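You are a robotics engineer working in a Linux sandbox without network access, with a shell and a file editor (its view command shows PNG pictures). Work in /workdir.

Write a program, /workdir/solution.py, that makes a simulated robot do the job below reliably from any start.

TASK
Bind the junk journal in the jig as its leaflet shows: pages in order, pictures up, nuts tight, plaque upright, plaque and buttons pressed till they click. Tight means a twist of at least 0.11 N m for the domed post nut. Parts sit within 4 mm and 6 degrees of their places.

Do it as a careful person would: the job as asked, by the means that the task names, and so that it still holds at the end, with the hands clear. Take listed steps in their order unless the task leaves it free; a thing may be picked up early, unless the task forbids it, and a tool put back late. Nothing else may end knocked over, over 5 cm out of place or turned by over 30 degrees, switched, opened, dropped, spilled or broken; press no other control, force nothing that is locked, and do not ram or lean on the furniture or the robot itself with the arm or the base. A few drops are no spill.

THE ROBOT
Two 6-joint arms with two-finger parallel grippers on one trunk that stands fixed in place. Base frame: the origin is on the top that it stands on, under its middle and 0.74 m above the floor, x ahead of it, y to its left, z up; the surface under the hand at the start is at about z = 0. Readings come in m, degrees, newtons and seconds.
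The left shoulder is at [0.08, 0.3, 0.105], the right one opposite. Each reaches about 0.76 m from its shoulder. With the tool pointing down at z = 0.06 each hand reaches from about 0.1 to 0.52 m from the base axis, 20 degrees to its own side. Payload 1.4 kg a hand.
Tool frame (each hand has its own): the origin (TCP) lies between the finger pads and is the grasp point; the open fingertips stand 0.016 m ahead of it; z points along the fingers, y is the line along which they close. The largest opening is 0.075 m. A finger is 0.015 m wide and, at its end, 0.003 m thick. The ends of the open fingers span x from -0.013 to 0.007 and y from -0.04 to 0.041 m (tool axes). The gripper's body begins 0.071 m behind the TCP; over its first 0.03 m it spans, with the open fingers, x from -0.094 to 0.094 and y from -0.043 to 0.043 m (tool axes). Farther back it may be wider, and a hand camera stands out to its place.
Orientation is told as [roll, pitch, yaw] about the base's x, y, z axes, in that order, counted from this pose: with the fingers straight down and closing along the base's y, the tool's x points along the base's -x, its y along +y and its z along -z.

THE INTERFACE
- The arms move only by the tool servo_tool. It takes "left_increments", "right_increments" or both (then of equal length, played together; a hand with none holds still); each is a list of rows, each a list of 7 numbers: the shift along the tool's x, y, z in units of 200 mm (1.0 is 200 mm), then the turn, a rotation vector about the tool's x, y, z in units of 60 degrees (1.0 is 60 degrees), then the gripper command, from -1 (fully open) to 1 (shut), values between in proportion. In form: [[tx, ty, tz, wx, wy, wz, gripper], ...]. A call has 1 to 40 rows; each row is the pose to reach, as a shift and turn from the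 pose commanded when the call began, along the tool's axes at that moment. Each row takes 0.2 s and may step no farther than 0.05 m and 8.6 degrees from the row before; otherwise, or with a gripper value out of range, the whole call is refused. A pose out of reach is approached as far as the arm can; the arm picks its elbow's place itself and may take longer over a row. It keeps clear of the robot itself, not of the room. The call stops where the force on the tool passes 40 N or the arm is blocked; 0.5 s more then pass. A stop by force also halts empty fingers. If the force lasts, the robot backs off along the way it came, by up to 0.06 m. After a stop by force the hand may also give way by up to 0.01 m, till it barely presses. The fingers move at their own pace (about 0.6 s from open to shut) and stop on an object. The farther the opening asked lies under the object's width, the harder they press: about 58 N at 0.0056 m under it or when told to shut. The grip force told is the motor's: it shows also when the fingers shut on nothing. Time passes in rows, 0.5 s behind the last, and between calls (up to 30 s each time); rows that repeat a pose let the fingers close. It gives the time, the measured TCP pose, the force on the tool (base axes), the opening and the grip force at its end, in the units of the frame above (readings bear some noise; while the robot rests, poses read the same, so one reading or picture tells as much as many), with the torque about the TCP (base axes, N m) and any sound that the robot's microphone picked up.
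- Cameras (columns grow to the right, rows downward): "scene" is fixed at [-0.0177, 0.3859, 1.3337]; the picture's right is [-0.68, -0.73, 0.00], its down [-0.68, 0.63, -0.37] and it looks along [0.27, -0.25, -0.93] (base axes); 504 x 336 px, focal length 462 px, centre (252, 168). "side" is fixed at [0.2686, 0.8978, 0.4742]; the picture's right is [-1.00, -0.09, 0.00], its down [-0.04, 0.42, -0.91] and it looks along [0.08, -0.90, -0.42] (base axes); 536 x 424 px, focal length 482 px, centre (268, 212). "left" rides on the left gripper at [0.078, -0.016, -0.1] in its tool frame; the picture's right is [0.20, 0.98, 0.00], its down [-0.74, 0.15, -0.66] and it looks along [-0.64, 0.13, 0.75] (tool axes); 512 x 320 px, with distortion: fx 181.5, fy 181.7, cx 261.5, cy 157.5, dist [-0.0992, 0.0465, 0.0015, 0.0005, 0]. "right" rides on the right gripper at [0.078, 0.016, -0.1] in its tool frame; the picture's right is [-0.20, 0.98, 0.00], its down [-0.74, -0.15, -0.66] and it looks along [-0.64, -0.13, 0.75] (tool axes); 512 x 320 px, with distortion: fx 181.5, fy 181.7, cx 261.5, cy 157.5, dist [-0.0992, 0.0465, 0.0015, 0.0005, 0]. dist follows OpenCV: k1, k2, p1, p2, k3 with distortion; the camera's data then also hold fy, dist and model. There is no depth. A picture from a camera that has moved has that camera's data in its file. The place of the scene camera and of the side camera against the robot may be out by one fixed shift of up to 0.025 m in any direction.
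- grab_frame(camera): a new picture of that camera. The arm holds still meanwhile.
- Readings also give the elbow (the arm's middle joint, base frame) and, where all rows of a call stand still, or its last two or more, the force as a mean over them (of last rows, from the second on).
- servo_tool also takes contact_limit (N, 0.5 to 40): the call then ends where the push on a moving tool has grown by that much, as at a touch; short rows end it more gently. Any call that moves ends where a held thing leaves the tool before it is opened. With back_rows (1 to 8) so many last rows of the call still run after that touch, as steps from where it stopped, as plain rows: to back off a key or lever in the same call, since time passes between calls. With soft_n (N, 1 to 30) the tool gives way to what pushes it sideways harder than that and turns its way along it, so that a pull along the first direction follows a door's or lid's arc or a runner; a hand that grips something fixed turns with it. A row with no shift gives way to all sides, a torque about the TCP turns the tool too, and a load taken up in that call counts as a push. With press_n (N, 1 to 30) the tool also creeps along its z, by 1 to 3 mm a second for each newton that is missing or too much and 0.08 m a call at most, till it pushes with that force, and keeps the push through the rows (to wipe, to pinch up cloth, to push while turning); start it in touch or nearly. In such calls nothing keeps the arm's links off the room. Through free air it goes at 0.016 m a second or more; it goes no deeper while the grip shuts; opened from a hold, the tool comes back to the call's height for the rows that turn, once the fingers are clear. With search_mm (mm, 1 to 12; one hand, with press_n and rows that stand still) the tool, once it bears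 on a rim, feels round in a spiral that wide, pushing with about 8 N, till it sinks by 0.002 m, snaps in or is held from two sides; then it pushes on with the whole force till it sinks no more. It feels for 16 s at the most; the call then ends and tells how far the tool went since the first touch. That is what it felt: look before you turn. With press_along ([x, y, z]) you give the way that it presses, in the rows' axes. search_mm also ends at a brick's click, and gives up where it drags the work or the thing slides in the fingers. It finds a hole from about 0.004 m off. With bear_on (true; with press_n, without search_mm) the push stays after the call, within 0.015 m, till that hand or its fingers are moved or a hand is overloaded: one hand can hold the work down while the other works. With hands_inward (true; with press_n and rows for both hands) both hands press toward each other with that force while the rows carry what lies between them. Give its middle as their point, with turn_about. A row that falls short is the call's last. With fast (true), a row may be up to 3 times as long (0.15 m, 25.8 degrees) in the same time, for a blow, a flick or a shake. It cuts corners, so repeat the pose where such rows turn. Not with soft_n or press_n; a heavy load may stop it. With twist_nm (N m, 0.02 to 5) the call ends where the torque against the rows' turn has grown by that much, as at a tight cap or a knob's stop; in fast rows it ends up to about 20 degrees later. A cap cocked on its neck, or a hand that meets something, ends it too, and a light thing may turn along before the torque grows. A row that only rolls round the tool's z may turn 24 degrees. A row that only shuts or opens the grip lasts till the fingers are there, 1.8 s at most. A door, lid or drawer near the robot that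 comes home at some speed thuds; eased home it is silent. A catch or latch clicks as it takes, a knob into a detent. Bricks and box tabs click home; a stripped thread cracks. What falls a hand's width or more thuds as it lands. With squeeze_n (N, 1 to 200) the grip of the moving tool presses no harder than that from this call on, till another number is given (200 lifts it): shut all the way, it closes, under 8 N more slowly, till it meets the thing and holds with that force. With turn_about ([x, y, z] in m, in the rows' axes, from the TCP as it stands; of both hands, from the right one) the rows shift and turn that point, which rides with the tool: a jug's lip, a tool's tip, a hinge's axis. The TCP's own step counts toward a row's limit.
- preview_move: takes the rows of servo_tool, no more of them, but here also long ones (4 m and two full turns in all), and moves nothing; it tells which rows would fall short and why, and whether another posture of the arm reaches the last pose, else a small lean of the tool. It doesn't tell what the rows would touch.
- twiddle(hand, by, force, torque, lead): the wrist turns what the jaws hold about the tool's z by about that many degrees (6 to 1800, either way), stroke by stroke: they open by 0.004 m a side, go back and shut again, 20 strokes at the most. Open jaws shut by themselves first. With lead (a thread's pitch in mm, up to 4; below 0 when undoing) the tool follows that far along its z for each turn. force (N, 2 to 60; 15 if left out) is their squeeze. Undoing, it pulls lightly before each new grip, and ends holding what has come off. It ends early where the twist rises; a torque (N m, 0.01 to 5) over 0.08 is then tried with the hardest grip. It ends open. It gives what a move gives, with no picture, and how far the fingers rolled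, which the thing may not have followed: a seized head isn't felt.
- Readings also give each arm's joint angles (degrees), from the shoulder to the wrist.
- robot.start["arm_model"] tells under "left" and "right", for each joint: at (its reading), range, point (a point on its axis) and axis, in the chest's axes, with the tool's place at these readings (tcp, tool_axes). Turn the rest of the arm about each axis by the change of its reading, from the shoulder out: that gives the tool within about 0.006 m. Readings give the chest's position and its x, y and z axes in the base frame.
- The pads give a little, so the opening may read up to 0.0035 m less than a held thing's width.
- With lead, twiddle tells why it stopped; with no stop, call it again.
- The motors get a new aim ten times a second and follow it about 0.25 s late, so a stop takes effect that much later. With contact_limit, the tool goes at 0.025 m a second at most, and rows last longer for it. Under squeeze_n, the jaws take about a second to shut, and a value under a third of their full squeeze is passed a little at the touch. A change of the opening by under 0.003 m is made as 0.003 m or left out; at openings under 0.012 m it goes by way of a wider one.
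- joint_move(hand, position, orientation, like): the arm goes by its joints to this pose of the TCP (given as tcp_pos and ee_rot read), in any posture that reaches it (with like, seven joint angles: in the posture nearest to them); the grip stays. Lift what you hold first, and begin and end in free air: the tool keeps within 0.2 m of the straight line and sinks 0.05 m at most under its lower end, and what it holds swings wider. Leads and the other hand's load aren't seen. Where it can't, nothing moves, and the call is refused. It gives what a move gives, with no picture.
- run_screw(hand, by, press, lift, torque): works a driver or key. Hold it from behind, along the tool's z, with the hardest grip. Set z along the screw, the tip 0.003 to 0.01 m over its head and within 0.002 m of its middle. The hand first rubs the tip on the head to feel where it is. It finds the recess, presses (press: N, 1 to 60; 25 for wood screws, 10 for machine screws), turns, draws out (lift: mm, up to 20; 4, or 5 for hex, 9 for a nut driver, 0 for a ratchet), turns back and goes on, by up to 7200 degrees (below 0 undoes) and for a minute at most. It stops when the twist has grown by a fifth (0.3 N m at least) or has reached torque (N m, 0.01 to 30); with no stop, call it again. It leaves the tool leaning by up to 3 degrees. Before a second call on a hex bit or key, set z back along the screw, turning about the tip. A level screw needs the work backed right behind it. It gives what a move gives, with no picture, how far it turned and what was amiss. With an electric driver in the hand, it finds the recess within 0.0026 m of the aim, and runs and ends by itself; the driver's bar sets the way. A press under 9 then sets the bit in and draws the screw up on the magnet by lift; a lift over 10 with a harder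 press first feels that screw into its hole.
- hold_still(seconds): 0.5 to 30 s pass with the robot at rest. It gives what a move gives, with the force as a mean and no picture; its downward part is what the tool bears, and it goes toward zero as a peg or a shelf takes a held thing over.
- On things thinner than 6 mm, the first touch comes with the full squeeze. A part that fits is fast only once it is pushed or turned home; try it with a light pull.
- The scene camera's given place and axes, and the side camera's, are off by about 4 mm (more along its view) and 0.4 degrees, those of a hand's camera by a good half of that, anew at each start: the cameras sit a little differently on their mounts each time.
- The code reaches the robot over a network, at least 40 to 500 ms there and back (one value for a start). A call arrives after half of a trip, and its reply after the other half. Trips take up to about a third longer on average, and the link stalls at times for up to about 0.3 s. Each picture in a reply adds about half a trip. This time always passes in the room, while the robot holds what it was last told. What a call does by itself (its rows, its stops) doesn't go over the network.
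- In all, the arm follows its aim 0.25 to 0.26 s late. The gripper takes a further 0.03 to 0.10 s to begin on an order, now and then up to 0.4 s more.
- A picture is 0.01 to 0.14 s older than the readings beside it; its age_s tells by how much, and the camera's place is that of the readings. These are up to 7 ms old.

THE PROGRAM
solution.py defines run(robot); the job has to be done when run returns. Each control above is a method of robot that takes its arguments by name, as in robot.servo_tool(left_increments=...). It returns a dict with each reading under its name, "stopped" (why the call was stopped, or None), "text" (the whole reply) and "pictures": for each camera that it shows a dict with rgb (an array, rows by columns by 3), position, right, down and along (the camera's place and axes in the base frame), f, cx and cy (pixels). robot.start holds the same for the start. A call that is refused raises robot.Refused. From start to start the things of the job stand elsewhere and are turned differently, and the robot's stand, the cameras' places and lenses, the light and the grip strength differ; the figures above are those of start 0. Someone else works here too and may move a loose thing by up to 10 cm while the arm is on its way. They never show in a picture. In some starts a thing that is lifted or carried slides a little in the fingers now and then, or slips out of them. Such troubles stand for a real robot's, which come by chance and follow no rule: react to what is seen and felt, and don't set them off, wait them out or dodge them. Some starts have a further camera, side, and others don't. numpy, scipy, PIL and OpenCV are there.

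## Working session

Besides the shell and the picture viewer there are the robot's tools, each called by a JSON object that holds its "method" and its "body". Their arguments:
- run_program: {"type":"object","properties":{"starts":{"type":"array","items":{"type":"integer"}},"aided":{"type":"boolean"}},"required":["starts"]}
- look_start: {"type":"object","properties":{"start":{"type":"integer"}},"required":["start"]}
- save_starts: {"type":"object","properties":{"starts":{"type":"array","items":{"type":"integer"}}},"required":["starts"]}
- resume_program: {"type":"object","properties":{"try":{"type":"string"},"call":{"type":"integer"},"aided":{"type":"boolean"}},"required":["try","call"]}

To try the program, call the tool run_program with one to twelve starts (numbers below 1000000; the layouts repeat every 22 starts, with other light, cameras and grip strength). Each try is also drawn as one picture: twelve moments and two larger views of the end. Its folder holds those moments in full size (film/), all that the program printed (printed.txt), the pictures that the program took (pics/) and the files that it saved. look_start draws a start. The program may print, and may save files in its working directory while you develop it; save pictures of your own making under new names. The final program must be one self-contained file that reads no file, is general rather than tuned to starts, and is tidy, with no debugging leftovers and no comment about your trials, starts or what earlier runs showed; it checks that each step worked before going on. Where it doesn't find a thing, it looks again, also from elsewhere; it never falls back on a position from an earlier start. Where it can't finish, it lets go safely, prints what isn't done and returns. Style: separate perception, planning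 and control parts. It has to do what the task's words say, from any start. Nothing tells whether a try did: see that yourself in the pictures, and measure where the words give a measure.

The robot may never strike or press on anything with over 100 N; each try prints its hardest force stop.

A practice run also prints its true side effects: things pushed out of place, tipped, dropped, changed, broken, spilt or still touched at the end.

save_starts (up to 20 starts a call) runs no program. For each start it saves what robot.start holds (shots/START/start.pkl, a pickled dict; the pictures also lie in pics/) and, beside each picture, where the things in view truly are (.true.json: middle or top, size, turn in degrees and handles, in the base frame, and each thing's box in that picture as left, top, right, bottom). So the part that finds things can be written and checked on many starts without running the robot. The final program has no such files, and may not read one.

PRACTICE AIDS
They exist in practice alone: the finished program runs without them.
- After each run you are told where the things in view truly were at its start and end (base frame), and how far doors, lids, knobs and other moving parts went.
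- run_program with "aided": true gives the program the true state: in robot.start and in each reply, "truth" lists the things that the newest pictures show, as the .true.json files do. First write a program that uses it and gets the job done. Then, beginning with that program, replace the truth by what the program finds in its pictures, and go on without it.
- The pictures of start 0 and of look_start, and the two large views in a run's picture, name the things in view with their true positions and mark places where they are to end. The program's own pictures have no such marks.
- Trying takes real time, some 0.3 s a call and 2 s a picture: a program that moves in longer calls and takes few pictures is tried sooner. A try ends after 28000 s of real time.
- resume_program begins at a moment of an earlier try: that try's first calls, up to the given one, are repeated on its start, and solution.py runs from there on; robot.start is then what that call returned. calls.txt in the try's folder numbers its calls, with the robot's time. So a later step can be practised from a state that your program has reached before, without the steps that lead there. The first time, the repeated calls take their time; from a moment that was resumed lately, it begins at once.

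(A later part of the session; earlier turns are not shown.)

```bash
cd /workdir; ls; wc -l src/*.py
```

```text
__pycache__
ba1.py
cu.py
dev.py
dry.py
f1.py
f2.py
f3.py
g1.py
geo.py
jigs.pkl
lib0.py
m.py
mont.py
pics
pl.py
plaque_avg.pkl
runs
shots
solution.py
src
start0
t1.py
t10.py
t11.py
t12.py
t13.py
t14.py
t15.py
t16.py
t17.py
t18.py
t19.py
t2.py
t3.py
t4.py
t5.py
t6.py
t7.py
t8.py
t9.py
tab.py
top.py
v
x_old.py
zoom.py
  262 src/a_geometry.py
  412 src/b_vision.py
  138 src/c_things.py
   64 src/c_things_small.py
  162 src/d_planning.py
  296 src/e_plans.py
  197 src/f_control.py
   82 src/g_task.py
  197 src/h_sheets.py
    5 src/z_run.py
 1815 total
```

```bash
cd /workdir; cat src/a_geometry.py src/b_vision.py
```

```text
import itertools
from typing import NamedTuple

import cv2
import numpy as np
from scipy import ndimage
from scipy.optimize import least_squares
from scipy.spatial.transform import Rotation

# =============================================================================
# Geometry
# =============================================================================

X, Y, Z = np.eye(3)
HANDS = ("left", "right")


class Trouble(Exception):
    """A step did not work."""


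def other(hand):
    return "right" if hand == "left" else "left"


def norm(v):
    return float(np.linalg.norm(v))


def unit(v):
    v = np.asarray(v, float)
    return v / np.linalg.norm(v, axis=-1, keepdims=True)


def rotation(vector):
    return cv2.Rodrigues(np.asarray(vector, float))[0]


def rotation_vector(R):
    return Rotation.from_matrix(R).as_rotvec()


def turn(axis, degrees):
    return rotation(unit(axis) * np.radians(degrees))


def turns(axis, degrees):
    """Stack of rotations about the coordinate axis 0, 1 or 2."""
    a = np.radians(degrees)
    i, j = (axis + 1) % 3, (axis + 2) % 3
    R = np.zeros(np.shape(a) + (3, 3))
    R[..., axis, axis] = 1
    R[..., i, i] = R[..., j, j] = np.cos(a)
    R[..., j, i] = np.sin(a)
    R[..., i, j] = -R[..., j, i]
    return R


def pose(position=(0, 0, 0), R=None):
    """Homogeneous transform, or a stack of them."""
    position = np.asarray(position, float)
    R = np.eye(3) if R is None else R
    T = np.zeros(np.broadcast_shapes(position.shape[:-1], R.shape[:-2]) + (4, 4))
    T[..., :3, :3], T[..., :3, 3], T[..., 3, 3] = R, position, 1
    return T


def inverse(T):
    Rt = np.swapaxes(T[..., :3, :3], -1, -2)
    return pose(-(Rt @ T[..., :3, 3:])[..., 0], Rt)


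def apply(T, points):
    return np.asarray(points, float) @ T[:3, :3].T + T[:3, 3]


def shifted(T, vector):
    """T moved along the base axes."""
    return pose(vector) @ T


def nudge(step):
    """Small motion from a shift (m) and a rotation vector (rad)."""
    return pose(step[:3], rotation(step[3:]))


def difference(A, B):
    """Shift and rotation vector that lead from A to B, in A's axes."""
    D = inverse(A) @ B
    return np.r_[D[:3, 3], rotation_vector(D[:3, :3])]


def apart(A, B):
    """Distance (m) and angle (degrees) between two poses."""
    d = difference(A, B)
    return norm(d[:3]), float(np.degrees(norm(d[3:])))


def yaw_of(T):
    return float(np.degrees(np.arctan2(T[1, 0], T[0, 0])))


def flat_pose(position, yaw):
    return pose(position, turn(Z, yaw))


def wrap(degrees, period=360.0):
    return (degrees + period / 2) % period - period / 2


# =============================================================================
# The arms
# =============================================================================

TOOL_DOWN = np.diag([-1.0, 1.0, -1.0])
JOINT_RANGE = np.array([[-148, 173], [-88, 118], [2, 175], [-88, 88], [2, 178], [-118, 118]], float)
MIRROR = {"left": -1, "right": 1}
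UPPER_ARM = 0.264
FOREARM = np.array([0.245, 0.0, 0.06])
WRIST_LINK = 0.074
WRIST_TO_TCP = np.array([0.044, 0.0, 0.1662])
FLANGE = np.array([[0, 0, 1.0], [0, 1, 0], [-1, 0, 0]])
FINGER_REACH = 0.016
MAX_OPENING = 0.075


def arm_base(hand):
    return np.array([0.06, -0.3 * MIRROR[hand], 0.105])


def link_poses(hand, q):
    """Poses of upper arm, forearm, wrist link and tool for joint angles (..., 6)."""
    q, s = np.asarray(q, float), MIRROR[hand]
    swing = turns(2, s * q[..., 0])
    upper = pose(arm_base(hand) + 0.02 * swing[..., 0], swing @ turns(1, q[..., 1]))
    fore = upper @ pose([0, 0, UPPER_ARM], turns(1, q[..., 2] - 90))
    wrist = fore @ pose(FOREARM, turns(1, q[..., 3]))
    roll = turns(2, -s * (q[..., 4] - 90)) @ turns(0, s * q[..., 5]) @ FLANGE
    return upper, fore, wrist, wrist @ pose([WRIST_LINK, 0, 0], roll) @ pose(WRIST_TO_TCP)


def forward(hand, q):
    return link_poses(hand, q)[3]


def joint_axes(hand, q):
    """Direction of each joint's axis and a point on it, both (..., 6, 3)."""
    s = MIRROR[hand]
    upper, fore, wrist, tool = link_poses(hand, q)
    centre = tool[..., :3, 3] - tool[..., :3, :3] @ WRIST_TO_TCP
    level = upper[..., :3, 1]
    axes = [0 * level + s * Z, level, level, level, -s * wrist[..., :3, 2], s * tool[..., :3, 2]]
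    points = [0 * level + arm_base(hand), upper[..., :3, 3], fore[..., :3, 3], wrist[..., :3, 3], centre, centre]
    return np.stack(axes, -2), np.stack(points, -2)


def jacobian(hand, q, point=None):
    """Shift of a point on the tool (m) and its turn (rad), in base axes, per degree of each joint."""
    axes, points = joint_axes(hand, q)
    point = forward(hand, q)[:3, 3] if point is None else point
    return np.radians(np.c_[np.cross(axes, point - points), axes].T)


def weight_torques(hand, q):
    """Torque (N m) that the arm's own weight puts on each joint."""
    upper, fore, wrist, tool = link_poses(hand, q)
    axes, points = joint_axes(hand, q)
    torques = np.zeros(np.shape(q))
    for T, centre, mass, joints in ((upper, (0, 0, 0.13), 1.5, 2), (fore, (0.12, 0, 0.055), 1.0, 3),
                                    (wrist, (0.06, 0, 0.05), 0.5, 4), (tool, (-0.044, 0, -0.16), 0.4, 5),
                                    (tool, (-0.03, 0, -0.09), 0.6, 6)):
        lever = (T[..., :3, :3] @ centre + T[..., :3, 3])[..., None, :] - points
        torques[..., :joints] += (np.cross(lever, -9.81 * mass * Z) * axes).sum(-1)[..., :joints]
    return torques


def joints_for(hand, T):
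    """Joint angles (..., 6) that give the tool pose T; NaN where it is too far."""
    s, R = MIRROR[hand], T[..., :3, :3]
    w = T[..., :3, 3] - R @ WRIST_TO_TCP - arm_base(hand)
    swing = np.degrees(np.arctan2(w[..., 1], w[..., 0]))
    M = turns(2, -swing) @ R @ FLANGE.T
    pitch = np.arctan2(-M[..., 2, 0], M[..., 0, 0])
    yaw = np.degrees(np.arcsin(np.clip(M[..., 1, 0], -1, 1)))
    roll = np.degrees(np.arctan2(-M[..., 1, 2], M[..., 1, 1]))
    r = np.hypot(w[..., 0], w[..., 1]) - 0.02 - WRIST_LINK * np.cos(pitch)
    h = w[..., 2] + WRIST_LINK * np.sin(pitch)
    fore = norm(FOREARM)
    cosine = (r * r + h * h - UPPER_ARM ** 2 - fore ** 2) / (2 * UPPER_ARM * fore)
    bend = np.arccos(np.where(np.abs(cosine) < 1, cosine, np.nan))
    lean = np.degrees(np.arctan2(r, h) - np.arctan2(fore * np.sin(bend), UPPER_ARM + fore * np.cos(bend)))
    elbow = np.degrees(bend + np.arctan2(FOREARM[2], FOREARM[0]))
    flex = wrap(np.degrees(pitch) - lean - elbow + 90)
    return np.stack([s * swing, lean, elbow, flex, 90 - s * yaw, s * roll], -1)


def joint_room(q):
    """Degrees left to the nearest joint stop, to the stretched elbow, or till the wrist is over the arm's foot."""
    low = np.maximum(JOINT_RANGE[:, 0], [-180, -180, 20, -180, -180, -180])
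    lean, fore, wrist = np.radians(np.moveaxis(np.cumsum(q[..., 1:4], -1) - [0, 90, 90], -1, 0))
    radius = UPPER_ARM * np.sin(lean) + FOREARM[0] * np.cos(fore) + FOREARM[2] * np.sin(fore) + WRIST_LINK * np.cos(wrist)
    room = np.minimum(np.minimum(q - low, JOINT_RANGE[:, 1] - q).min(-1), 300 * (radius - 0.05))
    return np.nan_to_num(room, nan=-99.0)


def joints_read(hand, reply):
    """Joint angles from a reply, made finer with the tool's pose as it reads."""
    q = np.delete(np.array(reply[hand + "_joint angles"], float), 2)
    T = forward(hand, q)
    R = Rotation.from_euler("xyz", reply[hand + "_ee_rot"], degrees=True).as_matrix() @ TOOL_DOWN
    weights = np.repeat([1000, 57.3], 3)
    error = weights * np.r_[reply[hand + "_tcp_pos"] - T[:3, 3], rotation_vector(R @ T[:3, :3].T)]
    A = weights[:, None] * jacobian(hand, q)
    return q + np.linalg.solve(A.T @ A + np.eye(6), A.T @ error)


class ArmModel:
    """How an arm truly stands at its readings, learnt from the places where its camera is found to be."""

    DOUBT = np.array([[0.012, 0.012, 0.004, 0.007, 0.017, 0.009],  # pose of the arm's foot
                      [1.0, 0.6, 0.6, 2.0, 1.5, 2.0],  # zero of each joint
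                      [0.0, 0.05, 0.12, 0.3, 0.2, 0.2],  # give per N m
                      [0.0, 0.15, 0.1, 0.15, 0.15, 0.15],  # play that the weight takes up
                      [0.003, 0.003, 0.003, 0.006, 0.006, 0.006]])  # seat of the camera

    def __init__(self, hand, told_mount):
        self.hand, self.told_mount, self.sightings = hand, told_mount, []
        self.use(np.zeros(self.DOUBT.size))

    def use(self, x):
        self.x = x
        foot, self.zero, self.give, self.play, seat = x.reshape(self.DOUBT.shape) * self.DOUBT
        self.foot = pose(arm_base(self.hand)) @ nudge(foot) @ pose(-arm_base(self.hand))
        self.mount = self.told_mount @ nudge(seat)

    def bend(self, q):
        torques = weight_torques(self.hand, q)
        return self.zero + self.give * torques + self.play * np.tanh(torques / 0.05)

    def links(self, q):
        return [self.foot @ T for T in link_poses(self.hand, q + self.bend(q))]

    def tool(self, q):
        return self.links(q)[3]

    def joints(self, T):
        """The readings at which the tool truly stands at T."""
        true = joints_for(self.hand, inverse(self.foot) @ T)
        return true - self.bend(true - self.zero)

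    def learn(self, q, camera, landmark):
        """Takes in that at readings q the camera stood so, as measured on a landmark with the given pose."""
        self.sightings.append((q, inverse(camera) @ landmark, inverse(landmark)))
        readings, seen, back = (np.array(part) for part in zip(*self.sightings))

        def misses(x):
            self.use(x)
            D = back @ self.tool(readings) @ self.mount @ seen
            miss = np.c_[D[:, :3, 3] / 0.0007, rotation_vector(D[:, :3, :3]) / 0.005].ravel()
            return np.r_[miss / (1 + (miss / 2) ** 2) ** 0.25, x]

        self.use(least_squares(misses, self.x, method="lm", xtol=1e-4, ftol=1e-5).x)
# =============================================================================
# Perception: pictures, shapes, and fitting a shape to its edges
# =============================================================================

UNKNOWN = (np.nan, np.nan, np.nan)


def tones(rgb):
    """Log brightness, warmth and greenness of colours; shadows change only the first."""
    r, g, b = np.moveaxis(np.log(np.asarray(rgb, np.float32) + 12), -1, 0)
    return np.stack([(r + g + b) / 3, r - b, 1.5 * (g - (r + b) / 2)], -1)


def sample(image, uv):
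    """Bilinear samples of an image at pixel positions (..., 2)."""
    flat = np.asarray(uv, np.float32).reshape(-1, 2)
    count = len(flat)
    grid = np.resize(flat, (count // 512 + 1, 512, 2))
    out = cv2.remap(image, grid, None, cv2.INTER_LINEAR, borderMode=cv2.BORDER_REPLICATE)
    return out.reshape((-1,) + image.shape[2:])[:count].reshape(np.shape(uv)[:-1] + image.shape[2:])


def told_pose(picture):
    axes = np.stack([picture["right"], picture["down"], picture["along"]], 1)
    return pose(picture["position"], Rotation.from_matrix(axes).as_matrix())


class View:
    """One picture, its lens, the camera's pose T, and how far off the robot's own parts hide things in it."""

    def __init__(self, picture, T, robot_balls):
        self.rgb = np.ascontiguousarray(picture["rgb"], np.float32)
        self.tones = tones(cv2.GaussianBlur(self.rgb, (0, 0), 0.6))
        self.f = np.array([picture["f"], picture.get("fy", picture["f"])], float)
        self.centre = np.array([picture["cx"], picture["cy"]], float)
        self.lens = np.array(picture.get("dist", np.zeros(5)), float)
        self.size = np.array(self.rgb.shape[1::-1])
        self.T = T
        u, v = np.meshgrid(*(np.arange(1, n + 2, 3) for n in self.size))
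        along = self.rays(np.stack([u, v], -1)) @ (robot_balls[:, :3] - self.eye).T
        inside = robot_balls[:, 3] ** 2 - ((robot_balls[:, :3] - self.eye) ** 2).sum(1) + along ** 2
        entry = along - np.sqrt(np.maximum(inside, 0))
        self.robot_depth = np.where((inside > 0) & (entry > 0.012), entry, 9.0).min(1).reshape(u.shape)

    @property
    def eye(self):
        return self.T[:3, 3]

    def project(self, points):
        d = (np.asarray(points, float) - self.eye) @ self.T[:3, :3]
        depth = np.maximum(d[..., 2], 1e-3)
        x, y = np.clip(d[..., 0] / depth, -3, 3), np.clip(d[..., 1] / depth, -3, 3)
        k1, k2, p1, p2, k3 = self.lens
        r2 = x * x + y * y
        gain = 1 + r2 * (k1 + r2 * (k2 + r2 * k3))
        return np.stack([x * gain + 2 * p1 * x * y + p2 * (r2 + 2 * x * x),
                         y * gain + p1 * (r2 + 2 * y * y) + 2 * p2 * x * y], -1) * self.f + self.centre

    def rays(self, uv):
        K = np.array([[self.f[0], 0, self.centre[0]], [0, self.f[1], self.centre[1]], [0, 0, 1]])
        xy = cv2.undistortPointsIter(np.asarray(uv, float).reshape(-1, 1, 2), K, self.lens, None, None,
                                     (cv2.TERM_CRITERIA_COUNT, 20, 0))[:, 0]
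        return unit(np.c_[xy, np.ones(len(xy))] @ self.T[:3, :3].T)

    def on_level(self, uv, height):
        rays = self.rays(uv)
        return self.eye + rays * ((height - self.eye[2]) / rays[:, 2])[:, None]

    def open_at(self, uv, distance, border=3):
        """Whether something that far off would be seen at these pixels."""
        cell = np.clip(uv, 0, self.size - 1).astype(int) // 3
        within = ((uv >= border) & (uv <= self.size - 1 - border)).all(-1)
        return within & (self.robot_depth[cell[..., 1], cell[..., 0]] > distance + 0.004)

    def shows(self, points, border=3):
        return self.open_at(self.project(points), np.linalg.norm(points - self.eye, axis=-1), border)

    def plan(self, T, half, step):
        """The picture as seen square on to the x-y plane of T: rows along x, columns along y."""
        x, y = (np.arange(-round(h / step), round(h / step) + 1) * step for h in half)
        points = apply(T, np.stack(np.broadcast_arrays(x[:, None], y[None], 0.0), -1))
        return sample(self.rgb, self.project(points)), self.shows(points, 1), points


class Block:
    """A box of one colour; `top` is the colour of its +z face where that differs."""

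    rim = False

    def __init__(self, centre, size, colour, top=None, R=None, edges=True):
        self.T, self.half = pose(centre, R), np.asarray(size, float) / 2
        self.tones, self.edges = tones([colour, top or colour]), edges

    def outline(self, eye, spacing):
        points, tangents = [], []
        for a in range(3):
            count = int(2 * self.half[a] / spacing)
            b, c = (a + 1) % 3, (a + 2) % 3
            for sb in (-1, 1):
                for sc in (-1, 1):
                    if count and (sb * eye[b] > self.half[b] or sc * eye[c] > self.half[c]):
                        p = np.zeros((count, 3))
                        p[:, a] = ((np.arange(count) + 0.5) / count * 2 - 1) * self.half[a]
                        p[:, b], p[:, c] = sb * self.half[b], sc * self.half[c]
                        points.append(p)
                        tangents.append(np.tile(np.eye(3)[a], (count, 1)))
        return points, tangents
< truncated lines 370-391 >
... self.half[a]
                p[:, 1 - a] = side * self.half[1 - a]
                p[:, 2] = 0 if side * eye[1 - a] > self.half[1 - a] else np.sign(eye[2]) * self.half[2]
                points.append(p)
                tangents.append(np.tile(np.eye(3)[a], (count, 1)))
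        return points, tangents


class Frame(Card):
    """A light line that is printed round a rectangle."""

    def hit(self, eye, rays):
        return np.full(len(rays), np.inf), np.zeros(len(rays), bool)

    def outline(self, eye, spacing):
        return super().outline(eye, spacing) if eye[2] > 0 else ([], [])


class Wedge(Block):
    """A box whose top rises along x by `slope`; `size` gives its height in the middle."""

    def __init__(self, centre, size, slope, colour):
        super().__init__(centre, size, colour)
        self.slope = slope

    def outline(self, eye, spacing):
        points, tangents = super().outline(eye - Z * self.slope * eye[0], spacing)
        for p, t in zip(points, tangents):
            share = (p[:, 2] / self.half[2] + 1) / 2
            p[:, 2] += share * self.slope * p[:, 0]
            t[:, 2] += share * self.slope * t[:, 0]
        return points, tangents

    def hit(self, eye, rays):
        shear = np.eye(3) - self.slope * np.outer(Z, X)
        deep = Block((0, 0, 0), 2 * self.half + Z, UNKNOWN)
        entry, top = deep.hit(shear @ eye + Z / 2, rays @ shear.T)
        above = eye[2] + np.where(np.isfinite(entry), entry, 0) * rays[:, 2] > -self.half[2]
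        return np.where(above, entry, np.inf), top


class Round(Block):
    """An upright cylinder."""

    def __init__(self, centre, diameter, height, colour, top=None, edges=True):
        super().__init__(centre, (diameter, diameter, height), colour, top, edges=edges)

    def outline(self, eye, spacing):
        r, h = self.half[0], self.half[2]
        a = np.linspace(0, 2 * np.pi, max(12, int(2 * np.pi * r / spacing)), endpoint=False)
        ring = np.stack([np.cos(a), np.sin(a), 0 * a], 1)
        levels = (-h, h) if h > 3e-4 else (h,)
        points, tangents = [r * ring + z * Z for z in levels], [np.cross(Z, ring)] * len(levels)
        count, reach = int(2 * h / spacing), np.hypot(eye[0], eye[1])
        if count and reach > 2 * r:
            for side in (-1, 1):
                b = np.arctan2(eye[1], eye[0]) + side * np.arccos(r / reach)
                z = ((np.arange(count) + 0.5) / count * 2 - 1) * h
                points.append(r * np.array([np.cos(b), np.sin(b), 0]) + z[:, None] * Z)
                tangents.append(np.tile(Z, (count, 1)))
        return points, tangents

    def hit(self, eye, rays):
        a, b = (rays[:, :2] ** 2).sum(1), rays[:, :2] @ eye[:2]
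        with np.errstate(divide="ignore", invalid="ignore"):
            root = np.sqrt(b * b - a * (eye[:2] @ eye[:2] - self.half[0] ** 2))
            low, high = (-self.half[2] - eye[2]) / rays[:, 2], (self.half[2] - eye[2]) / rays[:, 2]
            cap = np.minimum(low, high)
            entry, leave = np.maximum((-b - root) / a, cap), np.minimum((-b + root) / a, np.maximum(low, high))
        return np.where((entry < leave) & (entry > 0), entry, np.inf), (cap >= entry) & (eye[2] > 0)


def cast(eye, points, things, behind):
    """Tones met by the rays from the eye through the points, and how far along; things are (pose, solids)."""
    reach, seen = np.full(len(points), np.inf), np.tile(tones(behind), (len(points), 1))
    for T, solids in things:
        for solid in solids:
            into = inverse(T @ solid.T)
            t, top = solid.hit(apply(into, eye), (points - eye) @ into[:3, :3].T)
            nearer = t < reach
            reach[nearer], seen[nearer] = t[nearer], solid.tones[top[nearer].astype(int)]
    return seen, reach


class Edges:
    """The edges of a shape that one view should show, with the change of tone expected across each."""

    def __init__(self, view, shape, T, around=(), behind=UNKNOWN, pixels=3.0, hidden_too=False):
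        spacing = pixels * norm(T[:3, 3] - view.eye) / view.f[0]
        points, tangents, owner, rim = [np.zeros((0, 3))], [np.zeros((0, 3))], [], []
        for n, solid in enumerate(shape):
            if solid.edges:
                for p, t in zip(*solid.outline(apply(inverse(T @ solid.T), view.eye), spacing)):
                    points.append(apply(solid.T, p))
                    tangents.append(t @ solid.T[:3, :3].T)
                    owner += [n] * len(p)
                    rim += [solid.rim and p[0, 2] == 0] * len(p)
        local, rim = np.vstack(points), np.array(rim, bool)
        points, tangents = apply(T, local), np.vstack(tangents) @ T[:3, :3].T
        rays = points - view.eye
        distance = np.linalg.norm(rays, axis=1)
        across = unit(np.cross(tangents, rays) + 1e-12) * distance[:, None] / view.f[0]
        side = np.where(rim, 1.5, 0.7)[:, None] * across
        seen, reach = cast(view.eye, np.vstack([points - side, points + side, points]), [(T, shape), *around], behind)
        (before, after, _), reach = np.split(seen, 3), np.split(reach, 3)[2]
        change = after - before
        plain = (np.abs(change).max(1) < 0.02) | (np.isnan(before[:, 0]) & np.isnan(after[:, 0]))
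        keep = (reach > np.where(rim, 0.98, 0.996)) & (rim | ~plain) & (hidden_too | view.shows(points))
        uv = view.project(points)
        along = unit(view.project(points + 1e-4 * tangents) - uv + 1e-12)
        normal = np.stack([-along[:, 1], along[:, 0]], 1)
        normal *= np.sign(((view.project(points + across) - uv) * normal).sum(1, keepdims=True))
        self.view, self.local, self.normal, self.rim = view, local[keep], normal[keep], rim[keep]
        self.change = np.where(plain[:, None], 0, change)[keep].astype(np.float32)
        self.owner, self.distance = np.array(owner, int)[keep], distance[keep]

    def __len__(self):
        return len(self.local)

    def likeness(self, change):
        """How well measured changes of tone (points, trials, 3) suit the expected ones: 0 to about 1."""
        expected = self.change[:, None]
        size = np.sqrt((change ** 2).sum(-1)) + 1e-6
        wanted = np.sqrt((expected ** 2).sum(-1)) + 1e-6
        cosine = np.maximum((change * expected).sum(-1) / (size * wanted), 0)
        known = cosine ** 2 * size / (size + np.minimum(0.25 * wanted, 0.2))
        return np.where(np.isnan(wanted), 0.8 * size / (size + 0.12), known)

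    def rim_likeness(self, before, middle, after):
        """The same for a light line, from the brightness on it and on its two sides."""
        rise = np.maximum(middle - np.maximum(before, after), 0) * self.rim[:, None]
        return rise / (rise + 0.07)

    def scores(self, uv, image, width):
        """Likeness at pixel positions (points, trials, 2); hidden ones count as middling."""
        step = width * self.normal[:, None]
        like = self.likeness(sample(image, uv + step) - sample(image, uv - step))
        if self.rim.any():
            like = np.maximum(like, self.rim_likeness(*(sample(image, uv + k * step)[..., 0] for k in (-1.5, 0, 1.5))))
        return np.where(self.view.open_at(uv, self.distance[:, None], 0), like, 0.15)

    def measure(self, uv, reach):
        """Offset along the normal to the best edge within reach, and its likeness."""
        t = np.arange(-reach - 2.5, reach + 2.51, 0.5)
        along = self.normal[:, ::-1] * [1, -1]
        line = uv[:, None] + t[:, None] * self.normal[:, None]
        colours = sum(sample(self.view.rgb, line + k * along[:, None]) for k in (-1, 0, 1)) / 3
        shade, t = tones(colours), t[4:-4]
        step = best_peak(t, np.linalg.norm(colours[:, 6:-2] - colours[:, 2:-6], axis=-1),
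                         self.likeness(shade[:, 6:-2] - shade[:, 2:-6]))
        light = shade[..., 0]
        line = best_peak(t, colours[:, 4:-4].sum(-1), self.rim_likeness(light[:, :-8], light[:, 4:-4], light[:, 8:]))
        return np.where(line[1] > 0.6 * step[1], [line[0], np.maximum(line[1], step[1])], step)


def best_peak(t, strength, likeness):
    """Per row: place and likeness of the peak of strength that suits best, near ones preferred."""
    peak = (strength[:, 1:-1] >= strength[:, :-2]) & (strength[:, 1:-1] >= strength[:, 2:])
    best = 1 + np.argmax(likeness[:, 1:-1] * peak * np.exp(-0.5 * (t[1:-1] / t[-1]) ** 2), axis=1)
    rows = np.arange(len(strength))
    a, b, c = (strength[rows, best + k] for k in (-1, 0, 1))
    fine = np.clip((a - c) / np.minimum(2 * (a - 2 * b + c), -1e-6), -0.5, 0.5)
    return t[best] + 0.5 * fine, likeness[rows, best] * peak[rows, best - 1]


def freedoms(shift, degrees, axes=None, pivot=(0, 0, 0)):
    """Expected errors of a pose, as rows of shift and turn: along and about `axes`, turning about `pivot`."""
    axes = np.eye(3) if axes is None else axes
    shifts = [np.r_[s * a, 0, 0, 0] for s, a in zip(np.broadcast_to(shift, 3), axes.T) if s]
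    spins = [np.radians(d) * np.r_[np.cross(pivot, a), a] for d, a in zip(np.broadcast_to(degrees, 3), axes.T) if d]
    return np.array(shifts + spins).reshape(-1, 6)


def camera_freedoms(view, T, shift, degrees):
    """The same for an object at T, as they come from a doubt about the camera's pose."""
    return freedoms(shift, degrees, pivot=apply(inverse(T), view.eye))


class Fit:
    """Fits the pose of a shape to one or more views. `loose` holds the expected errors of the guess."""

    def __init__(self, views, shape, guess, loose, around=(), behind=UNKNOWN):
        self.views, self.shape, self.guess, self.loose = views, shape, guess, loose
        self.around, self.behind = around, behind
        self.x = np.zeros(len(loose))
        self.edges, self.likeness, self.offsets = [], np.zeros(0), np.zeros(0)
        self.information = np.zeros((len(loose), len(loose)))

    @property
    def T(self):
        return self.guess @ nudge(self.x @ self.loose)

    def find_edges(self, pixels):
        found = [Edges(view, self.shape, self.T, self.around, self.behind, pixels) for view in self.views]
        self.edges = [edges for edges in found if len(edges)]

    def pixels(self, edges):
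        """Pixel positions of the edge points and their derivatives (points, 2, freedoms)."""
        T = self.T
        moves = self.loose[:, None, :3] + np.cross(self.loose[:, None, 3:], edges.local)
        uv = edges.view.project(apply(T, edges.local))
        return uv, np.moveaxis(edges.view.project(apply(T, edges.local + 0.01 * moves)) - uv, 0, -1) / 0.01

    def search(self, tries=1500, keep=6, pixels=6.0):
        """Looks widely for the pose, from blurred to sharp, and then refines it."""
        self.find_edges(pixels)
        if not self.edges:
            return self
        rng = np.random.default_rng(0)
        linear = [self.pixels(edges) for edges in self.edges]
        slopes = np.vstack([np.einsum("nik,ni->nk", J, e.normal) for (_, J), e in zip(linear, self.edges)])
        stiffness = slopes.T @ slopes / len(slopes)
        seeds, spread = self.x[None], np.eye(len(self.x))
        for width in (4.0, 3.0, 2.0, 1.4, 1.0):
            if width > 1.5 and np.trace(stiffness) < width ** 2:
                continue
            trials = seeds[np.arange(tries) % len(seeds)]
            trials[len(seeds):] += rng.normal(size=(tries - len(seeds), len(self.x))) @ spread.T
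            score = sum(e.scores((uv[..., None] + J @ (trials - self.x).T).transpose(0, 2, 1).astype(np.float32),
                                 cv2.GaussianBlur(e.view.tones, (0, 0), 0.4 * width), width).sum(0)
                        for (uv, J), e in zip(linear, self.edges)) / len(slopes) - 0.003 * (trials ** 2).sum(1)
            order, seeds = np.argsort(-score)[:200], []
            for x in trials[order]:
                if len(seeds) < keep and all((x - s) @ stiffness @ (x - s) > width ** 2 for s in seeds):
                    seeds.append(x)
            seeds, tries = np.array(seeds), max(tries * 2 // 3, 400)
            spread = np.linalg.cholesky(np.linalg.inv(2 * np.eye(len(self.x)) + stiffness * len(self.x) / width ** 2))
        results = []
        for x in seeds[:3]:
            self.x = x.copy()
            self.refine((2.5, 1.5), pixels)
            results.append((self.match - 0.003 * self.x @ self.x, self.x))
        self.x = max(results, key=lambda result: result[0])[1]
        return self.refine((1.5, 1.5))

    def refine(self, reaches=(4, 3, 2, 1.5, 1.5), pixels=3.0):
        """Draws the shape onto the nearest suitable edges."""
        for n, reach in enumerate(reaches):
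            if n % 3 == 0:
                self.find_edges(pixels)
            if not self.edges:
                self.likeness = self.offsets = np.zeros(0)
                return self
            parts = []
            for edges in self.edges:
                uv, J = self.pixels(edges)
                parts.append((np.einsum("nik,ni->nk", J, edges.normal), *edges.measure(uv, reach)))
            slopes, offsets, self.likeness = (np.concatenate(part) for part in zip(*parts))
            step = np.zeros(len(self.x))
            for scale in (0.6 * reach, 0.4 * reach, 0.3 * reach, 0.3 * reach):
                weight = pixels / 3 * self.likeness ** 2 / (1 + ((offsets - slopes @ step) / scale) ** 2) ** 2
                self.information = slopes.T @ (weight[:, None] * slopes)
                step = np.linalg.solve(self.information + np.eye(len(step)), slopes.T @ (weight * offsets) - self.x)
            self.x, self.offsets = self.x + step, offsets - slopes @ step
        return self

    @property
    def support(self):
        """Per edge point: how well the picture bears it out."""
        return self.likeness * np.exp(-0.5 * (self.offsets / 0.7) ** 2)

    @property
    def match(self):
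        return float(self.support.sum() / (len(self.offsets) + 3))


def scan(view, shape, area, yaws, behind, pixels, count=4):
    """The likeliest places of a shape that stands on the table within area ((x0, x1), (y0, y1))."""
    tile, found = 0.15, []
    image = cv2.GaussianBlur(view.tones, (0, 0), 1.0)
    for x, y, yaw in itertools.product(*(np.arange(low + tile / 2, high + tile / 2, tile) for low, high in area), yaws):
        T = flat_pose((x, y, 0), yaw)
        if (T[:3, 3] - view.eye) @ view.T[:3, 2] < 0.1 or np.abs(view.project(T[:3, 3]) / view.size - 0.5).max() > 0.7:
            continue
        edges = Edges(view, shape, T, behind=behind, pixels=pixels, hidden_too=True)
        steps = np.arange(-tile / 2, tile / 2, max(2.2 * norm(T[:3, 3] - view.eye) / view.f[0], 0.005))
        shifts = np.array([(a, b, 0) for a in steps for b in steps])
        score = edges.scores(view.project(apply(T, edges.local)[:, None] + shifts), image, 2.0).mean(0)
        found += [(score[k], shifted(T, shifts[k])) for k in np.argsort(-score)[:3]]
    places = []
    for _, T in sorted(found, key=lambda item: -item[0]):
        if len(places) < count and all(apart(T, seen)[0] > 0.018 for seen in places):
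            places.append(T)
    return places
```

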